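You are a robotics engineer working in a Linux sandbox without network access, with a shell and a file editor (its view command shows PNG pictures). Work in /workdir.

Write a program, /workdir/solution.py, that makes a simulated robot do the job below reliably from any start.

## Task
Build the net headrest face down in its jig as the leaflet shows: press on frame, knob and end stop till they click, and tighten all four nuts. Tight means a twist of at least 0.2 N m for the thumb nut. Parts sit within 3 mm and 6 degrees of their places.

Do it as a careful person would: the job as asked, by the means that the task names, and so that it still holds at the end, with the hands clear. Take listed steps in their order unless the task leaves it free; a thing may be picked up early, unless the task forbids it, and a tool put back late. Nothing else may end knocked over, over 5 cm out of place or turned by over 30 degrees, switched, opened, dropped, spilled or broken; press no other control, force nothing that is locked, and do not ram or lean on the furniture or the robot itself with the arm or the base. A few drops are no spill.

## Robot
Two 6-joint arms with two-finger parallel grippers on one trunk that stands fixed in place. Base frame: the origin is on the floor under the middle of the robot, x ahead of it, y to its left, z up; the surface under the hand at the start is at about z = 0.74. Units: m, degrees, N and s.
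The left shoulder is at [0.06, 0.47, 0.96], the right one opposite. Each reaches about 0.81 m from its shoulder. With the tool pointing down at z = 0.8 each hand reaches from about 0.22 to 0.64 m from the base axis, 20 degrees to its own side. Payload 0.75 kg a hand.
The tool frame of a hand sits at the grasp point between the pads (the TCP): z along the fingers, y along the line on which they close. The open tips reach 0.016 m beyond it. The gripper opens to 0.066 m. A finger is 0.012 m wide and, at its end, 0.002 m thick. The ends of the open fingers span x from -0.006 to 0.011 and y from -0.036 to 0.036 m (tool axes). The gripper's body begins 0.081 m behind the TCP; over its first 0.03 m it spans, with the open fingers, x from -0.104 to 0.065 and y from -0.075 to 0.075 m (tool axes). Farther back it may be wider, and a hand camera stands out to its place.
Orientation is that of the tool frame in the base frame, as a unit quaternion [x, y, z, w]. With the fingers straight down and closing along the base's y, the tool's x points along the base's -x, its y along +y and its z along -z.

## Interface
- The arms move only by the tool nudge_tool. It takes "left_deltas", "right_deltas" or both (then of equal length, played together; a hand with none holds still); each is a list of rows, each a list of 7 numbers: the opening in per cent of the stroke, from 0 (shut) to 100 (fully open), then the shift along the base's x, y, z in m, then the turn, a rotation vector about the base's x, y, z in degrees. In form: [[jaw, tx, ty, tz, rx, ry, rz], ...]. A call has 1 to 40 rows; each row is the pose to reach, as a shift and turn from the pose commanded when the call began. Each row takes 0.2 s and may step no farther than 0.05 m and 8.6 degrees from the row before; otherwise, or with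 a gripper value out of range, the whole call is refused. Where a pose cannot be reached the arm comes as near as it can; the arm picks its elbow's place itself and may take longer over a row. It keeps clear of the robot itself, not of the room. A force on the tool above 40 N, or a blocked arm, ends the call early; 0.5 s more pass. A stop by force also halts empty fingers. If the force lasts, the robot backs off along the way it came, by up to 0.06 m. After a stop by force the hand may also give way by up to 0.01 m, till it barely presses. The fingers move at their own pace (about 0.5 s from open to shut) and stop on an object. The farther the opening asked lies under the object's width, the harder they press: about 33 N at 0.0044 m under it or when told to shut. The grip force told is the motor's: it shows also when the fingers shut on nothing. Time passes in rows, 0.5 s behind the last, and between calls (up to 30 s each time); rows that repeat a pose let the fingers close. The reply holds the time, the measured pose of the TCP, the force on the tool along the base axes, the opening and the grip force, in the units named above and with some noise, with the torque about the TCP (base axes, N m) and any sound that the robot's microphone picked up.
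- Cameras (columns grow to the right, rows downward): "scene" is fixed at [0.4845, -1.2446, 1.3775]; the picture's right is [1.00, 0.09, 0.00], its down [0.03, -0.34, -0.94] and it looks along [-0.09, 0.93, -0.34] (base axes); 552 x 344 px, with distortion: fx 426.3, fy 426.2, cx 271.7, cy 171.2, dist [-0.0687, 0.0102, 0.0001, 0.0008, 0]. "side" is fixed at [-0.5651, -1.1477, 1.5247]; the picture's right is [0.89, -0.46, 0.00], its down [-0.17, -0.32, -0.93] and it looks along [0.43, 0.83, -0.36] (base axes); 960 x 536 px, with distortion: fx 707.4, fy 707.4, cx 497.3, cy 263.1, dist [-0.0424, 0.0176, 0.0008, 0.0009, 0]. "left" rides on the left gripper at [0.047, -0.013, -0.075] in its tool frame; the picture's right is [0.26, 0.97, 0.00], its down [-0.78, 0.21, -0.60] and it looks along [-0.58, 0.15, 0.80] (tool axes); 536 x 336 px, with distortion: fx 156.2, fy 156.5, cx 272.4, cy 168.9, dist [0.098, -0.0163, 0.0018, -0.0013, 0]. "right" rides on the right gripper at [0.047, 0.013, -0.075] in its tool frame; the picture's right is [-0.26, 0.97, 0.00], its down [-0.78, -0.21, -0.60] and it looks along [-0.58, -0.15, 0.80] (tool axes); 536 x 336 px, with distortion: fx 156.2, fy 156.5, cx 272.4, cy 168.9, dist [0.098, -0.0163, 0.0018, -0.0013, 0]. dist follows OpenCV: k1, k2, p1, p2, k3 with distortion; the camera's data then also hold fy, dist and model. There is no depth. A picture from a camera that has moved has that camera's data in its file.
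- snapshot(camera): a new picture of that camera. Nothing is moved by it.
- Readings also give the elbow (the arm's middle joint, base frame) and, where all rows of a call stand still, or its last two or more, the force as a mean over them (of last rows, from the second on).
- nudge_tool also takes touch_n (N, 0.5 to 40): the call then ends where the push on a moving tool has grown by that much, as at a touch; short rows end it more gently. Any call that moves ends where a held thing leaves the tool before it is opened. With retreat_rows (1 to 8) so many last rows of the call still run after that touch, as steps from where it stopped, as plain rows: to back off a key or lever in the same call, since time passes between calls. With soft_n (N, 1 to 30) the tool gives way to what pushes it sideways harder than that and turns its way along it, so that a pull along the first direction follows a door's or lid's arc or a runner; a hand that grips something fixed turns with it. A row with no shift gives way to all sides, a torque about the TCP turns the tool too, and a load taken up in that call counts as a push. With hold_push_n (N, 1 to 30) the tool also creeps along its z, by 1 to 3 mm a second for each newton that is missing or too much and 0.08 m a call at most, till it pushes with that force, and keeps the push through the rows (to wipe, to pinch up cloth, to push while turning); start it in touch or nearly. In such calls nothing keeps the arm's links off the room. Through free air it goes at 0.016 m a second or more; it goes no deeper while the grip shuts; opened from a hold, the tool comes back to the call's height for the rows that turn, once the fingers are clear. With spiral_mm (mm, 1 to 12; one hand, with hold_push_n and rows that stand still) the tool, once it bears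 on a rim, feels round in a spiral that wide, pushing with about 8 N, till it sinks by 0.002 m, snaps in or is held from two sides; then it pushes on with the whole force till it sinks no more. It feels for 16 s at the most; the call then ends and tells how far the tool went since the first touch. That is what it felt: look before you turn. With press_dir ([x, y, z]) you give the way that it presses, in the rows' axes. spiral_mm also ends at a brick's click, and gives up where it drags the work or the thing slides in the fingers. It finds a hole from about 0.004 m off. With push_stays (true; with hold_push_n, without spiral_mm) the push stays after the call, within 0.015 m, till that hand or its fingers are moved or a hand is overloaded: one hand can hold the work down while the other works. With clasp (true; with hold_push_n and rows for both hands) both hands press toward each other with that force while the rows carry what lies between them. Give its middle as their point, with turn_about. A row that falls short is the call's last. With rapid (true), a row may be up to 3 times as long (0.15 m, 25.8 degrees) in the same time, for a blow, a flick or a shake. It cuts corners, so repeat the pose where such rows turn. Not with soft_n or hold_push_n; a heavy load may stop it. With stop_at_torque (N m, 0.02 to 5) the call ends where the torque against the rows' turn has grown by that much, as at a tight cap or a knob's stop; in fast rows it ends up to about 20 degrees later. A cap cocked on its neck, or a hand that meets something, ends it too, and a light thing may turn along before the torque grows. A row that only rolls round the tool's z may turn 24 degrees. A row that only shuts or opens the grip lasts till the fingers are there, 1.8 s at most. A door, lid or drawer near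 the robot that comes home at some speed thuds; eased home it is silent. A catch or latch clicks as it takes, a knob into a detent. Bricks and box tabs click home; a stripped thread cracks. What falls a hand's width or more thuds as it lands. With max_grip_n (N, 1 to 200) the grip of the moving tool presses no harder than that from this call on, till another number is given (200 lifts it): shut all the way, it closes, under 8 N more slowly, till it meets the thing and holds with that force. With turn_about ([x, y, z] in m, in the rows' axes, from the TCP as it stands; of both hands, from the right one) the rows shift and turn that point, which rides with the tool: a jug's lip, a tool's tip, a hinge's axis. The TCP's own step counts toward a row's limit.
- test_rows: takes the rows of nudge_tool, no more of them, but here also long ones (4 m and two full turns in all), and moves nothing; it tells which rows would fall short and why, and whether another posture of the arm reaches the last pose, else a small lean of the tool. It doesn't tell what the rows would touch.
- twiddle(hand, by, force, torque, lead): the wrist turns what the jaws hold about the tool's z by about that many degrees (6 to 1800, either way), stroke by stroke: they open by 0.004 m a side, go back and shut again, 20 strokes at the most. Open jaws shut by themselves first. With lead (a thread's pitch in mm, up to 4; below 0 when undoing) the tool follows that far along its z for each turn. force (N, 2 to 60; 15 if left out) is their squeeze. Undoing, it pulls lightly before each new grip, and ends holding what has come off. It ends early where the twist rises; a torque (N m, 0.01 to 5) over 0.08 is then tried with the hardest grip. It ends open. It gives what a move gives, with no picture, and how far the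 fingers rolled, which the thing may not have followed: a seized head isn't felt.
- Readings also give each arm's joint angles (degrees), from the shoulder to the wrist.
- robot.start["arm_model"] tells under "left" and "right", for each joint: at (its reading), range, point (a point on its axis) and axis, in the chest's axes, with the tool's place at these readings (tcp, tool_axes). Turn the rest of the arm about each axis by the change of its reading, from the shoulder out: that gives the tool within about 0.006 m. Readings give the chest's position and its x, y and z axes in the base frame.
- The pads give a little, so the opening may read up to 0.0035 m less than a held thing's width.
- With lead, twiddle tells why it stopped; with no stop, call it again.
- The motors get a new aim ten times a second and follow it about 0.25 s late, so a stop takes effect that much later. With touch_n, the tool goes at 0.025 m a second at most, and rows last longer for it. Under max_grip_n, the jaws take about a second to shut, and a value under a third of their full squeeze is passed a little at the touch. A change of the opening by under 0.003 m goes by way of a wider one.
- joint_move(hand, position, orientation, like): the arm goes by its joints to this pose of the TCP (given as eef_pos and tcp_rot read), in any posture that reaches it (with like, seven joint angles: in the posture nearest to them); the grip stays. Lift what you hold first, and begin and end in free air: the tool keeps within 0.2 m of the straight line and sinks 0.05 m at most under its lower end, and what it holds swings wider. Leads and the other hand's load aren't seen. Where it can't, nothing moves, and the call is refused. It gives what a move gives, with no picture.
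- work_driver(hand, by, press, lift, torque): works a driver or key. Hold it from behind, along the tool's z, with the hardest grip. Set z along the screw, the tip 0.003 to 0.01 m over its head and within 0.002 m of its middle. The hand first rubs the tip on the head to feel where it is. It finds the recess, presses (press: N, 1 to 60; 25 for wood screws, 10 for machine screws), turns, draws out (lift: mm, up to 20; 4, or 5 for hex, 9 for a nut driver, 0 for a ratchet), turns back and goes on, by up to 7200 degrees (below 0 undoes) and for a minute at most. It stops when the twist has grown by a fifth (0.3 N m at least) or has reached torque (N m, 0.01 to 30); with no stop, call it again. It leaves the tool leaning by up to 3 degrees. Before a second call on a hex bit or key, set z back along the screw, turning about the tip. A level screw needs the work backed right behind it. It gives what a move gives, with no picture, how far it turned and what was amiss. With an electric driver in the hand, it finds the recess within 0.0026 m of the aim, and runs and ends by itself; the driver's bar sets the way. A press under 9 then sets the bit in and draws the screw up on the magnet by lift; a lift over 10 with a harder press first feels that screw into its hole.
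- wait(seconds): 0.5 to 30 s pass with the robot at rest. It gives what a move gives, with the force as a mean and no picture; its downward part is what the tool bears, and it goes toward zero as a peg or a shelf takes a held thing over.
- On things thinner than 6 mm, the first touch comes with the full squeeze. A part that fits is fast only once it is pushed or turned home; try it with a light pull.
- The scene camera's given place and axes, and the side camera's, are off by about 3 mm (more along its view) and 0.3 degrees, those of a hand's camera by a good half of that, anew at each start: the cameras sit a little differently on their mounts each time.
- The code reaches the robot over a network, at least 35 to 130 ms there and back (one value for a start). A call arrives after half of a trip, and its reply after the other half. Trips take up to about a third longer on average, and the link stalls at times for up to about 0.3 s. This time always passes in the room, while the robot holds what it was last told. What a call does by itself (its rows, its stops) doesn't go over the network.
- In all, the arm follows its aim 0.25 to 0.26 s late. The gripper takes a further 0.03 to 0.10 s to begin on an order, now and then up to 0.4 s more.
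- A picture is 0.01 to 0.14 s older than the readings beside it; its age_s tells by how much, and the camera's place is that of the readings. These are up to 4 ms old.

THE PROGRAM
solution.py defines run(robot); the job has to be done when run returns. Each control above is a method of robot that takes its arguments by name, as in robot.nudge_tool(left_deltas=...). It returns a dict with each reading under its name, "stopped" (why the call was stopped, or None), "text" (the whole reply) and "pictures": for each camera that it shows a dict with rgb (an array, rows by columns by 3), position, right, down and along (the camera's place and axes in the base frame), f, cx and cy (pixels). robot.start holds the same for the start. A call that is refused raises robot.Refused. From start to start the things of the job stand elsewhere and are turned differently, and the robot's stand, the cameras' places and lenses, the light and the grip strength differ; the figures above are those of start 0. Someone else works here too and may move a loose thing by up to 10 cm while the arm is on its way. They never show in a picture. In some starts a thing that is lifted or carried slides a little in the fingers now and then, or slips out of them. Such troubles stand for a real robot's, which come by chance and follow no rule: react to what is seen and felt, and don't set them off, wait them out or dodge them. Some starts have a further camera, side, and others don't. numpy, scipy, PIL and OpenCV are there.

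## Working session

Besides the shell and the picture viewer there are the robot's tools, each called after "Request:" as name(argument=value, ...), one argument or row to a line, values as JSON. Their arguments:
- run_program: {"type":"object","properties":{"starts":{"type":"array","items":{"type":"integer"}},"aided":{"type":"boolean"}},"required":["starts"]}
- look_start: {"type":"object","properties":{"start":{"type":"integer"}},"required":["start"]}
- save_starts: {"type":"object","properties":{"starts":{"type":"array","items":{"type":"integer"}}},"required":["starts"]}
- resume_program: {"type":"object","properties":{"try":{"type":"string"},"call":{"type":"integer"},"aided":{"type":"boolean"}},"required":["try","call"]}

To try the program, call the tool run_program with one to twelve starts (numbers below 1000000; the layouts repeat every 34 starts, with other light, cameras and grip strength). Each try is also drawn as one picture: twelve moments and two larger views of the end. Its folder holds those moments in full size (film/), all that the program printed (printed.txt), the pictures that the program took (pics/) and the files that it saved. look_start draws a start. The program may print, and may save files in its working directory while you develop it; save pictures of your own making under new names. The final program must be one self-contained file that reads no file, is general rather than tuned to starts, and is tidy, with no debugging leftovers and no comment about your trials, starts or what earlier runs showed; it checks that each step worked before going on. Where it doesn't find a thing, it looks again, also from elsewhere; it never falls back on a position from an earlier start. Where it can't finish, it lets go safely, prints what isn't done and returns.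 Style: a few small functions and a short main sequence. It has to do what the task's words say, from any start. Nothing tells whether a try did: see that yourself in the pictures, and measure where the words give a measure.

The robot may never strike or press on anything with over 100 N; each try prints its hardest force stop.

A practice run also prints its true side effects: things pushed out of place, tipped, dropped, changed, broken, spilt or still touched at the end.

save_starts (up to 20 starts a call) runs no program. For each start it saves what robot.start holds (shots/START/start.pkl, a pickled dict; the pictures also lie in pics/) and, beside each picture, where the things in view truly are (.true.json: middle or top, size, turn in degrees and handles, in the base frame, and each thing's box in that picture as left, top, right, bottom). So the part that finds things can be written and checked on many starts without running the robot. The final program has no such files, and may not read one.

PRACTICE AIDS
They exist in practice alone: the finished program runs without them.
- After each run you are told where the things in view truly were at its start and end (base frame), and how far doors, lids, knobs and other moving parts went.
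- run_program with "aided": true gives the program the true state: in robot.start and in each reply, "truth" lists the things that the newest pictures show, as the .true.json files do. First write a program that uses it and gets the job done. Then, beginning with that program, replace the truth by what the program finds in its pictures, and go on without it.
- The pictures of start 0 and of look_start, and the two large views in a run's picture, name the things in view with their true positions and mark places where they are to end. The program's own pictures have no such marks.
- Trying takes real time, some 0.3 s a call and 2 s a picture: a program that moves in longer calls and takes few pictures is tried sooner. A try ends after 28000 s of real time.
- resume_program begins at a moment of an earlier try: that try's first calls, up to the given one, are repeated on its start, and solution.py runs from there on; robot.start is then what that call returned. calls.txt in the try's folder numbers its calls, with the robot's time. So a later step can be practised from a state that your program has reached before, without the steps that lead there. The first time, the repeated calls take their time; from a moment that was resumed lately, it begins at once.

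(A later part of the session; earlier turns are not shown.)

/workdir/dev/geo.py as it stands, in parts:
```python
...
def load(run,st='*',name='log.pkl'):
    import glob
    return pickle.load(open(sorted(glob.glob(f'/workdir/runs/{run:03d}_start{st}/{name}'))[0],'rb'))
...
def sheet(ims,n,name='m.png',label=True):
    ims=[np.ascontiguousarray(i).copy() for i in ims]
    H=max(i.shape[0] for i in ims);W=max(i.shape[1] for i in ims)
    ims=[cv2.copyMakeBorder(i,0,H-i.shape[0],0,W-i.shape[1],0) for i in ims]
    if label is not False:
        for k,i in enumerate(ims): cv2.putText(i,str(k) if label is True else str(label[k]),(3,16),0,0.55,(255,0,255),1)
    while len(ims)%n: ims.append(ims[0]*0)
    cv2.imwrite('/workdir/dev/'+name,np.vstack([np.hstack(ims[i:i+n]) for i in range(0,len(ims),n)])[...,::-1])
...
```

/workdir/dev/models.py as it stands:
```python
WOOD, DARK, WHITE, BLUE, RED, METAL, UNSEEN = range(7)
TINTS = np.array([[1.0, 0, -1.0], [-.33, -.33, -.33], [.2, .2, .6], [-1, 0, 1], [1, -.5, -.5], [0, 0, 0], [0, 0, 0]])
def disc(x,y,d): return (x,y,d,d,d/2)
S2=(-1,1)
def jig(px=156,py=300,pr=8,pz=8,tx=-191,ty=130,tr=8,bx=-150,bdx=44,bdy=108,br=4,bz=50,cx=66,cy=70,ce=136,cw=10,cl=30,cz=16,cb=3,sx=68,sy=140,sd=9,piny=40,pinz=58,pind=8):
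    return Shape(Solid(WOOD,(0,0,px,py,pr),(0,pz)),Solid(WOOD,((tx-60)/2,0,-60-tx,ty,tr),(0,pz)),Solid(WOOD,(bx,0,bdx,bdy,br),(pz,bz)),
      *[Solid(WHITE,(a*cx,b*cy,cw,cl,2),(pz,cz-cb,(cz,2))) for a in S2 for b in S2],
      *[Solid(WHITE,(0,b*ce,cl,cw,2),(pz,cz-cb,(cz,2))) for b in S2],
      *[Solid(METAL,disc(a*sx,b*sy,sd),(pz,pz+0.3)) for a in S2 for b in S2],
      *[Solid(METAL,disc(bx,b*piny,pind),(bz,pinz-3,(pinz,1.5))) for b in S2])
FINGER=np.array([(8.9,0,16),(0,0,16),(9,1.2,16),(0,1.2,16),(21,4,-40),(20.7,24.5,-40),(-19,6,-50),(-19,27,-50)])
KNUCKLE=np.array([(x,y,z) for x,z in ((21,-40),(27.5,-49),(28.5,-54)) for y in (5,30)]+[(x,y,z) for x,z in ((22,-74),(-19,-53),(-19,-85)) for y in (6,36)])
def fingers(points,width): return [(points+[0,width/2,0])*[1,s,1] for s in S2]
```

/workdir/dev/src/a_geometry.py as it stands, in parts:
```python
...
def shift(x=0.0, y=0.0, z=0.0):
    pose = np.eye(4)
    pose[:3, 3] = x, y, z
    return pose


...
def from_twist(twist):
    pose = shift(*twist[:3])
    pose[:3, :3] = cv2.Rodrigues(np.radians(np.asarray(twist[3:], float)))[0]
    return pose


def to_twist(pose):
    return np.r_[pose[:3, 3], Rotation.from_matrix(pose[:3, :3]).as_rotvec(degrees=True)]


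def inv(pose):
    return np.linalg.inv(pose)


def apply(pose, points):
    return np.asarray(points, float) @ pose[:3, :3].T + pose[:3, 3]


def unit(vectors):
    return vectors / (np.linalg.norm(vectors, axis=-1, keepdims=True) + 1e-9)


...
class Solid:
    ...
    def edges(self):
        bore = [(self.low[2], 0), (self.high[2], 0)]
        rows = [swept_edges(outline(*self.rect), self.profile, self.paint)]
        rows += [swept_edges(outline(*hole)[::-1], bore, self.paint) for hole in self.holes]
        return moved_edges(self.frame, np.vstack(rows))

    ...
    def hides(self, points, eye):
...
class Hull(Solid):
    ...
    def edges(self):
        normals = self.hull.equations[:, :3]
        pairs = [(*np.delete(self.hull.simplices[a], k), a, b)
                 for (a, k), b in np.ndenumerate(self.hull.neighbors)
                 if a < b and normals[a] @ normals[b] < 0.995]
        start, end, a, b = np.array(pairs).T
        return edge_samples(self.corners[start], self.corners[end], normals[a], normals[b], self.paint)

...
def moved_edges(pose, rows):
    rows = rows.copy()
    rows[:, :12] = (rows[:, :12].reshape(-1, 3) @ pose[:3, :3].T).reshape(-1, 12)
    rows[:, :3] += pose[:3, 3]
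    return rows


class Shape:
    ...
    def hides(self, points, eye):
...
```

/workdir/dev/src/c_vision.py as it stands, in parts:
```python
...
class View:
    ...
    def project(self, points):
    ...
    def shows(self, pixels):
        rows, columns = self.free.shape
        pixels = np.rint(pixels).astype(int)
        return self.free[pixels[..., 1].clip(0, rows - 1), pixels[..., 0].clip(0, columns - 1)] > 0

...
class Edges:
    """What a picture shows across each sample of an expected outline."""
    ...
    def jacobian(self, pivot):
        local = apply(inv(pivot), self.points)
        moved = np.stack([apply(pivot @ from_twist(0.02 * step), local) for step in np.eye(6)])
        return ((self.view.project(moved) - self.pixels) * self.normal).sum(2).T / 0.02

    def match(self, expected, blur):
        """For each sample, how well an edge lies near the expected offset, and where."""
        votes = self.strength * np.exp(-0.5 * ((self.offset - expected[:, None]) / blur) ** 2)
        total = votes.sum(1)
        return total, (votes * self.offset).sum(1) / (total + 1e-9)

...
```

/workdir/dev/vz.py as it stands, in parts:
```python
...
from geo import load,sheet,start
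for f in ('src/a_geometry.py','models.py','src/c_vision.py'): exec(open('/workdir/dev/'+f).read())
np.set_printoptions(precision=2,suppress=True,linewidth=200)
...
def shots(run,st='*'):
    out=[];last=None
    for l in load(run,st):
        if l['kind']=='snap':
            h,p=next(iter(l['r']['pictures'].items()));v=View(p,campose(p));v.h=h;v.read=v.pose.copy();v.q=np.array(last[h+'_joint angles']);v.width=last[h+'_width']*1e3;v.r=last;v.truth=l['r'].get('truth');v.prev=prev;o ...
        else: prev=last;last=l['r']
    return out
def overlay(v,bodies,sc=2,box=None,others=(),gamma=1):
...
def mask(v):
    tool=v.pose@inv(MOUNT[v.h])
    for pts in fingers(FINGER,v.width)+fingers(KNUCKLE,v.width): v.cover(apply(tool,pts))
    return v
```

View /workdir/dev/m.png

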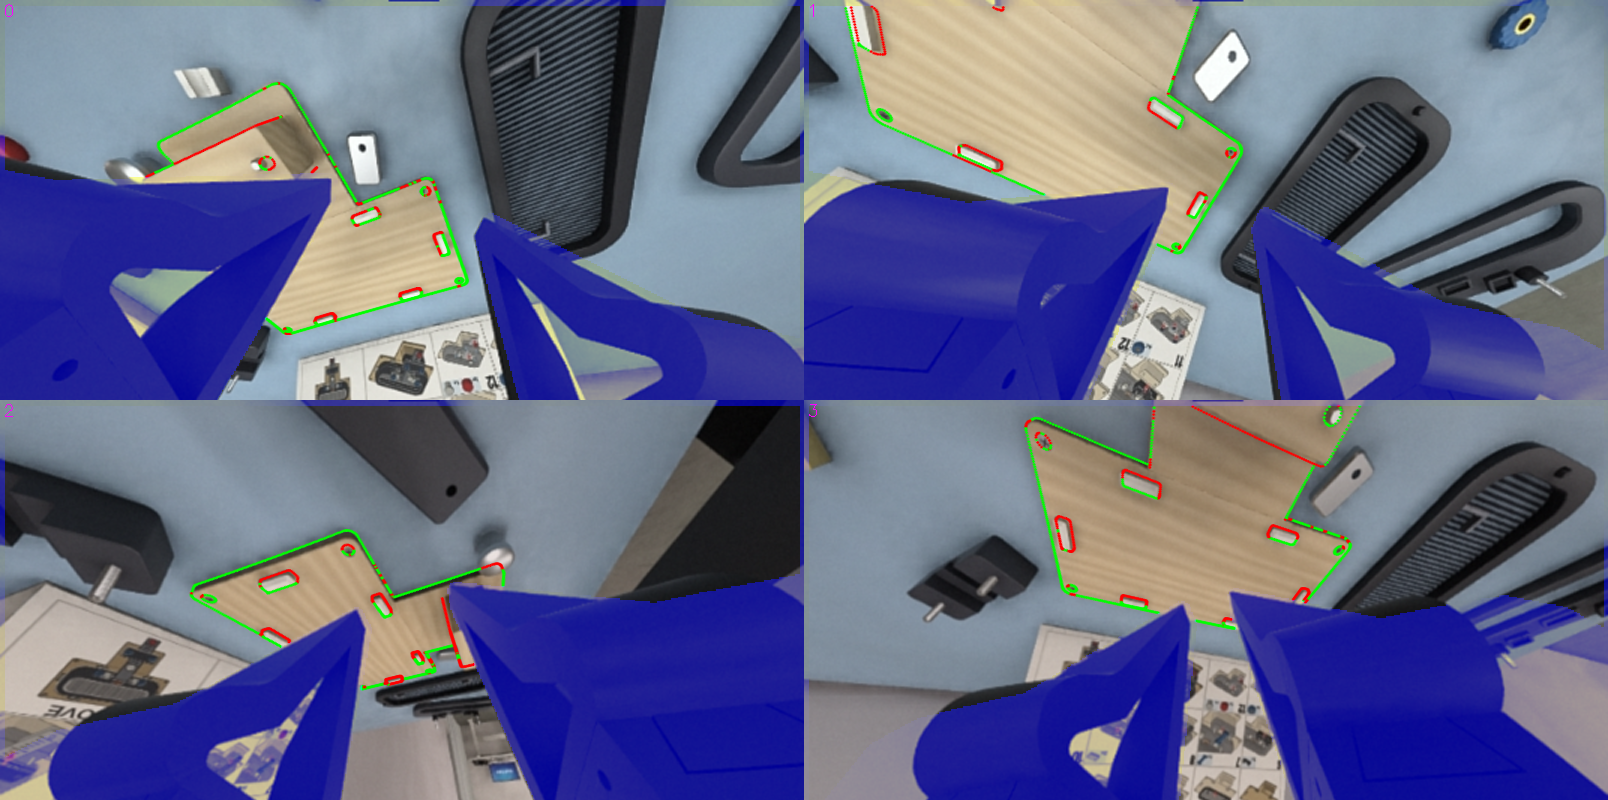

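```bash
cd /workdir/dev; python3 - <<'E'
s=open('models.py').read()
s=s.replace("(-19,6,-50),(-19,27,-50)","(-19,4.5,-45),(-19,25,-45)").replace("((21,-40),(27.5,-49),(28.5,-54)) for y in (5,30)]","((22,-39),(28.5,-48),(29.5,-54)) for y in (5,33)]").replace("((22,-74),(-19,-53),(-19,-85)) for y in (6,36)]","((20,-66),(-19,-45),(-19,-85),(10,-85)) for y in (5,33)]")
open('models.py','w').write(s)
E
cat > ba.py <<'E'
from vz import *
import inspect
def defaults(fn): return {k:float(p.default) for k,p in inspect.signature(fn).parameters.items()}
def rows_of(v,M,T,crease,others=()):
    e=M.edges; eye=v.pose[:3,3]
    rays=unit(apply(inv(T),eye)-e[:,:3]); a=(rays*e[:,6:9]).sum(1); b=(rays*e[:,9:12]).sum(1)
    sil=a*b<0; cr=(a>0.15)&(b>0.15)&((e[:,6:9]*e[:,9:12]).sum(1)<0.3)&crease
    rows=np.c_[e,np.arange(len(e))]; rows[cr,13]=METAL
    if crease: rows[rows[:,13]==UNSEEN,13]=METAL
    if crease==2: rows[:,13]=METAL
    rows=moved_edges(T,rows[(sil|(cr>0))&(rows[:,13]!=UNSEEN)]); rows=rows[v.shows(v.project(rows[:,:3]))]
    for S,P in [(M,T),*others]:
        if len(rows): rows=rows[~S.hides(apply(inv(P),rows[:,:3]),apply(inv(P),eye))]
    return rows
def ba(fn,obs,fixed=(),init={},blurs=(2,1.5,1.2,1,1,0.8,0.8),crease=False,spread=(3,3,3,1,1,1),anchor=False,free=None,unsigned=False):
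    """obs: list of [view, pose]; poses updated in place"""
    par=defaults(fn);par.update(init);names=[k for k in par if k not in fixed and (free is None or k in free)]
    for i,k in enumerate(names): par[k]+=1e-3*np.sin(i+1)
    T0=[o[1].copy() for o in obs];spread=np.array(spread,float)
    for blur in blurs:
        M=fn(**par);D=[]
        for k in names:
            for eps in (1e-5,-1e-5):
                e=fn(**{**par,k:par[k]+eps}).edges
                if e.shape==M.edges.shape and np.abs(e[:,:3]-M.edges[:,:3]).max()<1e-3: break
            else: print('topology',k);e=M.edges
            D.append((e[:,:3]-M.edges[:,:3])/eps)
        H=np.eye(len(names))*2.;g=np.zeros(len(names));keep=[];sh=[]
        for o,t0 in zip(obs,T0):
            v,T=o[:2];rows=rows_of(v,M,T,crease,*o[2:])
            if len(rows)<10: continue
            if unsigned: rows[:,13]=METAL
            E=Edges(v,rows,6);idx=rows[:,14].astype(int)
            Jp=E.jacobian(T);Jd=np.array([((v.project(E.points+0.01*d[idx]@T[:3,:3].T)-E.pixels)*E.normal).sum(1)/0.01 for d in D]).T
            f,off=E.match(np.zeros(len(rows)),blur);w=E.weight*f/(f+0.2)
            A=Jp.T@(Jp*w[:,None])+np.diag(spread**-2);B=Jp.T@(Jd*w[:,None]);a=Jp.T@(w*off)-(to_twist(inv(t0)@T)/spread**2 if anchor else 0);Ai=np.linalg.inv(A)
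            H+=Jd.T@(Jd*w[:,None])-B.T@Ai@B;g+=Jd.T@(w*off)-B.T@Ai@a;keep.append((o,Ai,B,a));sh.append(np.average(np.minimum(f,1),weights=E.weight))
        d=np.clip(np.linalg.solve(H,g),-2,2)
        for k,x in zip(names,d): par[k]+=x
        for o,Ai,B,a in keep: o[1]=o[1]@from_twist(Ai@(a-B@d))
    sd=np.sqrt(np.diag(np.linalg.inv(H)))
    print(fn.__name__,len(sh),'share %.2f'%np.mean(sh),', '.join(f'{k}={par[k]:.2f}'+('?' if s>0.25 else '') for k,s in zip(names,sd)))
    return par
def ortho(obs,c,z,w,h,res,ex=(0,-1,0),ey=(-1,0,0),gamma=1,M=None):
    u,vv=np.meshgrid((np.arange(int(w/res))+.5)*res-w/2,(np.arange(int(h/res))+.5)*res-h/2)
    X=np.r_[c,z]+u[...,None]*ex+vv[...,None]*ey;acc=0;ws=0
    for o in obs:
        v,T=o[:2];px=v.project(apply(T,X));gx=np.gradient(px,axis=1);gy=np.gradient(px,axis=0)
        det=(gx[...,0]*gy[...,1]-gx[...,1]*gy[...,0]).clip(0)
        wt=v.shows(px)*(det/np.maximum(np.linalg.norm(gx,axis=2),np.linalg.norm(gy,axis=2)).clip(1e-9))**4
        acc=acc+cv2.remap(v.rgb,px.astype('f4'),None,cv2.INTER_CUBIC)*wt[...,None];ws=ws+wt
    im=(255*(np.clip(acc/(ws[...,None]+1e-30),0,255)/255)**gamma).astype('u1')
    for k in range(-40,41):
        L=12 if k%2==0 else 6
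        x=int((k*5+w/2)/res);cv2.line(im,(x,0),(x,L+(8 if k==0 else 0)),(255,0,0));y=int((k*5+h/2)/res);cv2.line(im,(0,y),(L+(8 if k==0 else 0),y),(255,0,0))
    return im
E
cat > jigba.py <<'E'
from ba import *
B=pickle.load(open('boot.pkl','rb'));obs=[];by={}
for st,J in ((16,shift(478,75,740)),(0,shift(528,-25,740)),(3,shift(628,-25,740))):
    V=[mask(v) for v in shots(10,st)]
    V=[v for k,v in enumerate(V) if st!=16 or k<22 or 29<=k<51]
    for v,(P,sh) in zip(V,B[st]): v.pose=P;obs.append([v,J.copy()]);by.setdefault(st,[]).append(obs[-1])
par=ba(jig,obs,fixed=('py',),init=dict(cw=8,cl=28,cx=65,ce=135,cz=15,bz=46,bdy=104,bdx=40),blurs=(3,2.5,2,2,1.5,1.5,1.2,1,1,.8,.8))
pickle.dump((par,{st:[inv(T)@v.pose for v,T in o] for st,o in by.items()}),open('jig.pkl','wb'))
o=by[16]+by[0]
ims=[ortho(o,(-66,70),8,50,40,0.12),ortho(o,(-66,70),par['cz'],50,40,0.12),ortho(o,(-68,140),8,50,40,0.12),ortho(o,(-150,40),par['bz'],50,50,0.12)]
M=jig(**par)
sheet(ims+[overlay(v,[(M,T)],2,(x,0,208,200)) for (v,T),x in ((o[0],80),(o[2],150),(o[5],150),(o[30],150))],4)
E
python3 jigba.py
```

```text
jig 132 share 0.68 px=156.00, pr=6.11, pz=13.87, tx=-192.91, ty=129.73, tr=6.14, bx=-153.17, bdx=40.54, bdy=106.00, br=2.79, bz=59.13, cx=67.50, cy=71.83, ce=139.41, cw=6.36, cl=26.94, cz=20.43?, cb=-0.66?, sx=69.30, sy=139.93, sd=6.15, piny=38.95, pinz=67.61, pind=8.01
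```

View /workdir/dev/m.png

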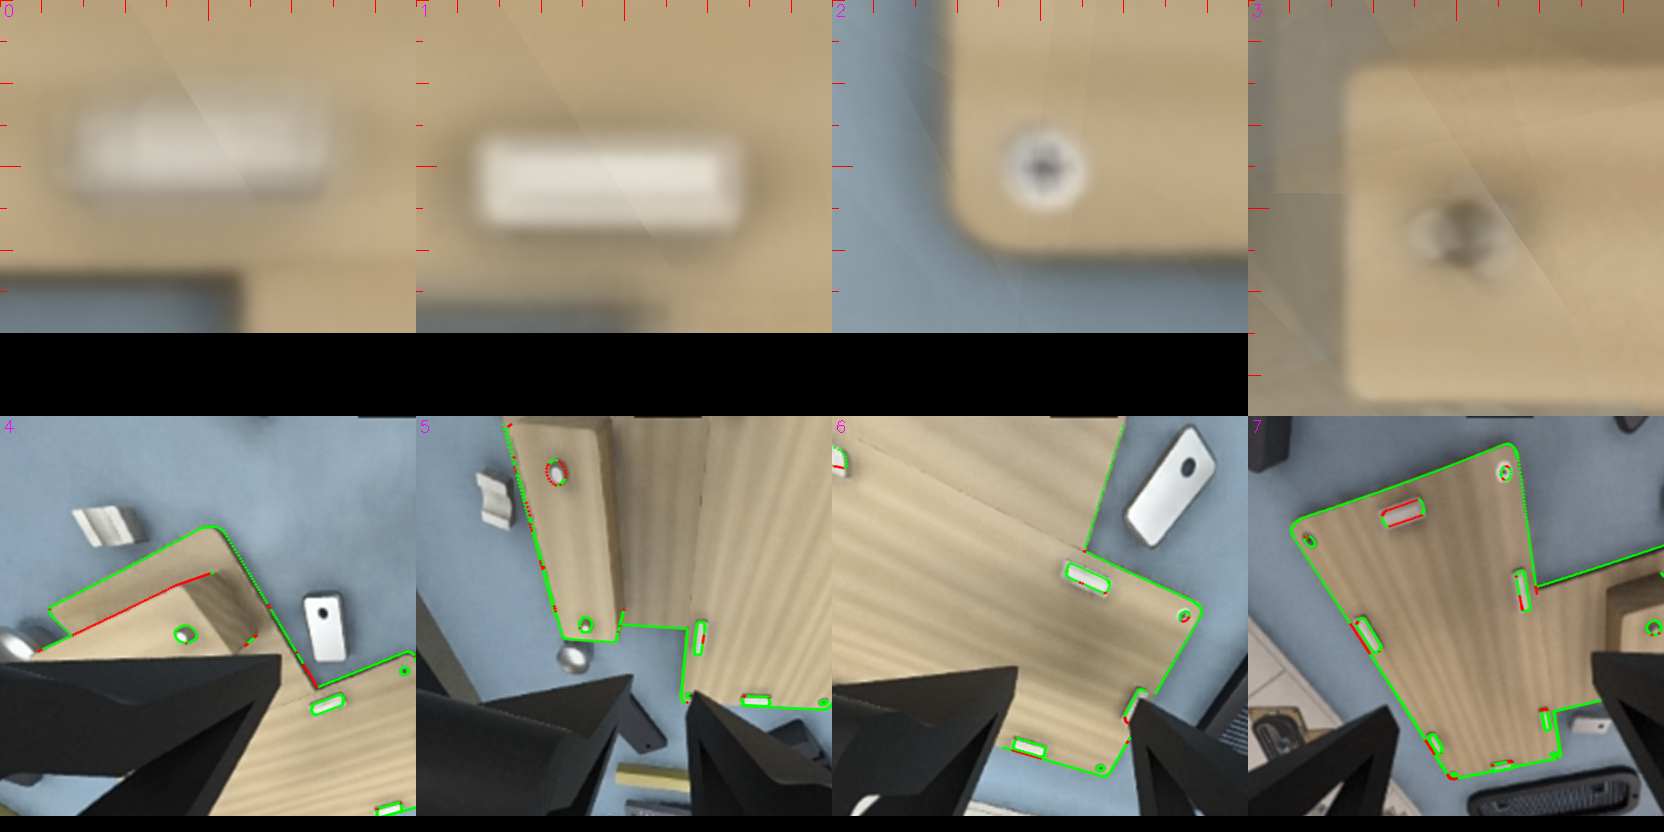

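```bash
cd /workdir; ls dev dev/src; cat dev/src/a_geometry.py; cat dev/src/c_vision.py
```

```text
dev:
ba.py
boot.pkl
boot.py
geo.py
jig.pkl
jigba.py
leaflet.png
leaflet_flat.png
m.png
models.py
mosaic.py
src
tail.py
vz.py
x1.py
x2.py
x3.py
x4.py
x5.py
x6.py
xlib.py

dev/src:
a_geometry.py
c_vision.py
"""Builds the net headrest in its jig with two arms and their hand cameras.

Lengths are in millimetres and angles in degrees; poses are 4 x 4 matrices in the base frame.
"""
import itertools

import cv2
import numpy as np
from scipy.spatial import ConvexHull
from scipy.spatial.transform import Rotation

cv2.setNumThreads(1)

TABLE = 740.0


# ---------------------------------------------------------------- poses

def shift(x=0.0, y=0.0, z=0.0):
    pose = np.eye(4)
    pose[:3, 3] = x, y, z
    return pose


def turn(axis, degrees):
    i, j = {"x": (1, 2), "y": (2, 0), "z": (0, 1)}[axis]
    pose = np.eye(4)
    pose[i, i] = pose[j, j] = np.cos(np.radians(degrees))
    pose[j, i] = np.sin(np.radians(degrees))
    pose[i, j] = -pose[j, i]
    return pose


def from_twist(twist):
    pose = shift(*twist[:3])
    pose[:3, :3] = cv2.Rodrigues(np.radians(np.asarray(twist[3:], float)))[0]
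    return pose


def to_twist(pose):
    return np.r_[pose[:3, 3], Rotation.from_matrix(pose[:3, :3]).as_rotvec(degrees=True)]


def inv(pose):
    return np.linalg.inv(pose)


def apply(pose, points):
    return np.asarray(points, float) @ pose[:3, :3].T + pose[:3, 3]


def unit(vectors):
    return vectors / (np.linalg.norm(vectors, axis=-1, keepdims=True) + 1e-9)


def yaw_of(pose):
    return np.degrees(np.arctan2(-pose[0, 1], pose[1, 1]))


def wrap(degrees):
    return (degrees + 180) % 360 - 180


# ---------------------------------------------------------------- shapes

def outline(x, y, dx, dy, radius):
    """Corners of a rounded rectangle, anticlockwise."""
    steps = int(np.ceil(2 * np.sqrt(radius))) + 1
    corners = []
    for k, (sx, sy) in enumerate(((1, 1), (-1, 1), (-1, -1), (1, -1))):
        angles = np.radians(90 * k + np.linspace(0, 90, steps))
        corners.append(np.c_[x + sx * (dx / 2 - radius) + radius * np.cos(angles),
                             y + sy * (dy / 2 - radius) + radius * np.sin(angles)])
    corners = np.vstack(corners)
    return corners[np.linalg.norm(corners - np.roll(corners, 1, 0), axis=1) > 0.1]


def outline_distance(points, x, y, dx, dy, radius):
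    u = np.abs(points[..., 0] - x) - (dx / 2 - radius)
    v = np.abs(points[..., 1] - y) - (dy / 2 - radius)
    return np.hypot(np.maximum(u, 0), np.maximum(v, 0)) + np.minimum(np.maximum(u, v), 0) - radius


def edge_samples(start, end, first, second, paint):
    """Rows of point, direction, the two faces' normals, length and paint along edges."""
    length = np.linalg.norm(end - start, axis=1)
    count = np.ceil(length / 1.713).astype(int)
    share = np.concatenate([(np.arange(n) + 0.5) / n for n in count])[:, None]
    k = np.repeat(np.arange(len(count)), count)
    return np.c_[start[k] + (end - start)[k] * share, unit(end - start)[k], first[k], second[k],
                 length[k] / count[k], np.full(len(k), paint)]


def swept_edges(corners, profile, paint):
    sides = unit(np.roll(corners, -1, 0) - corners) @ [[0, -1], [1, 0]]
    mitre = sides + np.roll(sides, 1, 0)
    mitre /= (mitre * sides).sum(1, keepdims=True)
    rings = [np.c_[corners - inset * mitre, np.full(len(corners), z)] for z, inset in profile]
    up = np.tile([0.0, 0.0, 1.0], (len(corners), 1))
    walls = [unit(np.c_[sides * (z1 - z0), up[:, 2] * (i1 - i0)])
             for (z0, i0), (z1, i1) in zip(profile, profile[1:])]
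    faces = [-up] + walls + [up]
    edges = [(ring, np.roll(ring, -1, 0), faces[k], faces[k + 1]) for k, ring in enumerate(rings)]
    edges += [(rings[k], rings[k + 1], np.roll(wall, 1, 0), wall) for k, wall in enumerate(walls)]
    return edge_samples(*(np.vstack(column) for column in zip(*edges)), paint)


class Solid:
    """A rounded rectangle (x, y, dx, dy, radius), less its holes, swept through (z, inset) levels."""

    def __init__(self, paint, rect, levels, holes=(), frame=None):
        self.paint, self.rect, self.holes = paint, rect, holes
        self.profile = np.array([level if np.ndim(level) else (level, 0) for level in levels], float)
        self.frame = np.eye(4) if frame is None else frame
        self.back = inv(self.frame)
        x, y, dx, dy, _ = rect
        self.low = np.array([x - dx / 2, y - dy / 2, self.profile[0, 0]])
        self.high = np.array([x + dx / 2, y + dy / 2, self.profile[-1, 0]])

    def edges(self):
        bore = [(self.low[2], 0), (self.high[2], 0)]
        rows = [swept_edges(outline(*self.rect), self.profile, self.paint)]
        rows += [swept_edges(outline(*hole)[::-1], bore, self.paint) for hole in self.holes]
        return moved_edges(self.frame, np.vstack(rows))

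    def own_distance(self, points):
        z = points[..., 2]
        side = outline_distance(points, *self.rect) + np.interp(z, *self.profile.T)
        for hole in self.holes:
            side = np.maximum(side, -outline_distance(points, *hole))
        return np.maximum(side, np.maximum(self.low[2] - z, z - self.high[2]))

    def distance(self, points):
        return self.own_distance(apply(self.back, points))

    def hides(self, points, eye):
        points = apply(self.back, points)
        rays = apply(self.back, eye) - points + 1e-9
        a, b = (self.low - points) / rays, (self.high - points) / rays
        enter, leave = np.minimum(a, b).max(1).clip(0), np.maximum(a, b).min(1).clip(None, 1)
        hidden = enter < leave
        if hidden.any():
            along = enter[hidden, None] + (leave - enter)[hidden, None] * np.linspace(0.05, 0.95, 9)
            inside = self.own_distance(points[hidden, None] + rays[hidden, None] * along[..., None])
            hidden[hidden] = inside.min(1) < -0.2
        return hidden


class Hull(Solid):
    """The convex hull of some corners."""

    def __init__(self, paint, corners):
        self.paint, self.corners, self.back = paint, np.array(corners, float), np.eye(4)
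        self.hull = ConvexHull(self.corners)
        self.low, self.high = self.corners.min(0), self.corners.max(0)

    def edges(self):
        normals = self.hull.equations[:, :3]
        pairs = [(*np.delete(self.hull.simplices[a], k), a, b)
                 for (a, k), b in np.ndenumerate(self.hull.neighbors)
                 if a < b and normals[a] @ normals[b] < 0.995]
        start, end, a, b = np.array(pairs).T
        return edge_samples(self.corners[start], self.corners[end], normals[a], normals[b], self.paint)

    def own_distance(self, points):
        return (points @ self.hull.equations[:, :3].T + self.hull.equations[:, 3]).max(-1)


def moved_edges(pose, rows):
    rows = rows.copy()
    rows[:, :12] = (rows[:, :12].reshape(-1, 3) @ pose[:3, :3].T).reshape(-1, 12)
    rows[:, :3] += pose[:3, 3]
    return rows


class Shape:
    """A union of solids, with the edges that can show in a picture."""

    def __init__(self, *solids):
        self.solids = solids
        self.edges = np.vstack([self.open_edges(solid) for solid in solids])
        self.low, self.high = self.edges[:, :3].min(0), self.edges[:, :3].max(0)

    def open_edges(self, solid):
        rows = solid.edges()
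        for other in self.solids:
            if other is not solid:
                point, a, b = rows[:, :3], rows[:, 6:9], rows[:, 9:12]
                buried = other.distance(point) < -0.3
                if other.paint == solid.paint:
                    buried |= other.distance(point + 0.4 * a - 0.3 * b) < 0
                    buried |= other.distance(point + 0.4 * b - 0.3 * a) < 0
                rows = rows[~buried]
        return rows

    def distance(self, points):
        return np.min([solid.distance(points) for solid in self.solids], axis=0)

    def hides(self, points, eye):
        rays = eye - points + 1e-9
        a, b = (self.low - points) / rays, (self.high - points) / rays
        near = np.minimum(a, b).max(1).clip(0) < np.maximum(a, b).min(1)
        if near.any():
            near[near] = np.any([solid.hides(points[near], eye) for solid in self.solids], axis=0)
        return near


# ---------------------------------------------------------------- pictures

class View:
    """A hand camera's picture, the camera's pose and the pixels that the fingers leave free."""

    def __init__(self, picture, pose):
        self.rgb = np.asarray(picture["rgb"], np.float32)
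        self.focal = np.array([picture["f"], picture.get("fy", picture["f"])])
        self.centre = np.array([picture["cx"], picture["cy"]])
        self.lens = np.array(picture.get("dist", np.zeros(5)), float)
        self.pose = pose
        self.free = np.zeros(self.rgb.shape[:2], np.uint8)
        self.free[4:-3, 3:-3] = 1

    def project(self, points):
        seen = apply(inv(self.pose), points)
        depth = np.maximum(seen[..., 2], 1e-3)
        x, y = seen[..., 0] / depth, seen[..., 1] / depth
        r2 = np.minimum(x * x + y * y, 5.0)
        k1, k2, p1, p2 = self.lens[:4]
        gain = 1 + k1 * r2 + k2 * r2 * r2 + 2 * (p1 * y + p2 * x).clip(-0.02, 0.02)
        return np.stack([x * gain + p2 * r2, y * gain + p1 * r2], -1).clip(-9, 9) * self.focal + self.centre

    def colours(self, pixels):
        return cv2.remap(self.rgb, pixels.astype(np.float32), None, cv2.INTER_LINEAR,
                         borderMode=cv2.BORDER_REPLICATE)

    def shows(self, pixels):
        rows, columns = self.free.shape
        pixels = np.rint(pixels).astype(int)
        return self.free[pixels[..., 1].clip(0, rows - 1), pixels[..., 0].clip(0, columns - 1)] > 0

    def cover(self, points, margin=5):
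        polygon = cv2.convexHull(np.rint(self.project(points)).astype(np.int32))
        cv2.fillConvexPoly(self.free, polygon, 0)
        cv2.polylines(self.free, [polygon], True, 0, margin)

    def silhouette(self, bodies, others=()):
        """The edge samples of (shape, pose) bodies that outline them in this picture."""
        eye, rows = self.pose[:3, 3], []
        for shape, pose in bodies:
            rays = apply(inv(pose), eye) - shape.edges[:, :3]
            facing = (rays * shape.edges[:, 6:9]).sum(1) * (rays * shape.edges[:, 9:12]).sum(1)
            rows.append(moved_edges(pose, shape.edges[(facing < 0) & (shape.edges[:, 13] != UNSEEN)]))
        rows = np.vstack(rows)
        rows = rows[self.shows(self.project(rows[:, :3]))]
        for shape, pose in [*bodies, *others]:
            back = inv(pose)
            rows = rows[~shape.hides(apply(back, rows[:, :3]), apply(back, eye))]
        return rows


class Edges:
    """What a picture shows across each sample of an expected outline."""

    def __init__(self, view, rows, reach):
        self.view, self.points, self.reach = view, rows[:, :3], reach
        self.pixels = view.project(self.points)
        along = view.project(self.points + 0.1 * rows[:, 3:6]) - self.pixels
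        outward = view.project(self.points + 0.1 * (rows[:, 6:9] + rows[:, 9:12])) - self.pixels
        self.weight = np.minimum(np.linalg.norm(along, axis=1) * 10 * rows[:, 12] / 3, 1)
        along = unit(along)
        self.normal = along @ [[0, -1], [1, 0]]
        self.normal *= np.sign((self.normal * outward).sum(1, keepdims=True))
        steps = np.arange(-reach - 2, reach + 3)
        line = self.pixels[:, None] + steps[:, None] * self.normal[:, None]
        colour = sum(view.colours(line + k * along[:, None]) for k in (-1, 0, 1)) / 3
        change = colour[:, 2:] - colour[:, :-2]
        slope = np.linalg.norm(change, axis=2)
        before, here, after = slope[:, :-2], slope[:, 1:-1], slope[:, 2:]
        peak = (here > before) & (here >= after) & view.shows(line[:, 2:-2])
        self.offset = steps[2:-2] + peak * 0.5 * (after - before) / (np.abs(2 * here - before - after) + 1e-6)
        relative = (change / (colour[:, 2:] + colour[:, :-2] + 30))[:, 1:-1]
        tint = TINTS[rows[:, 13].astype(int)]
        contrast = np.where(tint.any(1, keepdims=True), -(relative * tint[:, None]).sum(2),
                            np.abs(relative).max(2)).clip(0)
        self.strength = peak * contrast ** 2 / (contrast ** 2 + 0.04 ** 2)
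        self.inside = colour[:, reach]

    def jacobian(self, pivot):
        local = apply(inv(pivot), self.points)
        moved = np.stack([apply(pivot @ from_twist(0.02 * step), local) for step in np.eye(6)])
        return ((self.view.project(moved) - self.pixels) * self.normal).sum(2).T / 0.02

    def match(self, expected, blur):
        """For each sample, how well an edge lies near the expected offset, and where."""
        votes = self.strength * np.exp(-0.5 * ((self.offset - expected[:, None]) / blur) ** 2)
        total = votes.sum(1)
        return total, (votes * self.offset).sum(1) / (total + 1e-9)

    def best_guess(self, jacobian, spread):
        guesses = GUESSES * spread
        response = cv2.GaussianBlur(self.strength, (11, 1), 1 + self.reach / 12) * (2.5 + self.reach / 5)
        response = np.pad(np.minimum(response, 1), ((0, 0), (1, 1)))
        some = slice(None, None, 1 + len(response) // 300)
        index = (jacobian[some] @ guesses.T + self.reach + 1.5).clip(0, 2 * self.reach + 2).astype(int)
        score = self.weight[some] @ np.take_along_axis(response[some], index, 1) / self.weight[some].sum()
        return guesses[np.argmax(score - 0.004 * (GUESSES ** 2).sum(1))]


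GUESSES = np.random.default_rng(0).normal(size=(1500, 6)) * np.linspace(0, 1.1, 1500)[:, None] ** 0.5


def fit(view, bodies, pivot, spread, others=(), reach=8):
    """Moves bodies together, by about spread round pivot, till their outline lies on the picture's edges.

    Returns the move, the share of the outline that was found, and the uncertainty left at pivot.
    """
    spread, twist, move = np.array(spread, float), np.zeros(6), np.eye(4)
    for stage, blurs in enumerate(((1 + reach / 6,) * 3 + (1.5, 1.5), (1.5, 1.2, 1, 0.8), (0.8, 0.7, 0.7))):
        rows = view.silhouette([(shape, move @ pose) for shape, pose in bodies], others)
        if len(rows) < 6:
            return np.eye(4), 0.0, spread
        edges = Edges(view, rows, (reach, 5, 3)[stage])
        jacobian = edges.jacobian(move @ pivot)
        step = np.zeros(6) if stage else edges.best_guess(jacobian, spread)
        for blur in blurs:
            found, offset = edges.match(jacobian @ step, blur)
            weight = edges.weight * found / (found + 0.2) / blur ** 2
            information = jacobian.T @ (jacobian * weight[:, None]) + np.diag(spread ** -2)
            step = np.linalg.solve(information, jacobian.T @ (weight * offset) - twist / spread ** 2)
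        twist = to_twist(from_twist(twist) @ from_twist(step))
        move = pivot @ from_twist(twist) @ inv(pivot)
    share = np.average(np.minimum(found, 1), weights=edges.weight + 1e-9)
    return move, share, np.sqrt(np.diag(np.linalg.inv(information)))
```

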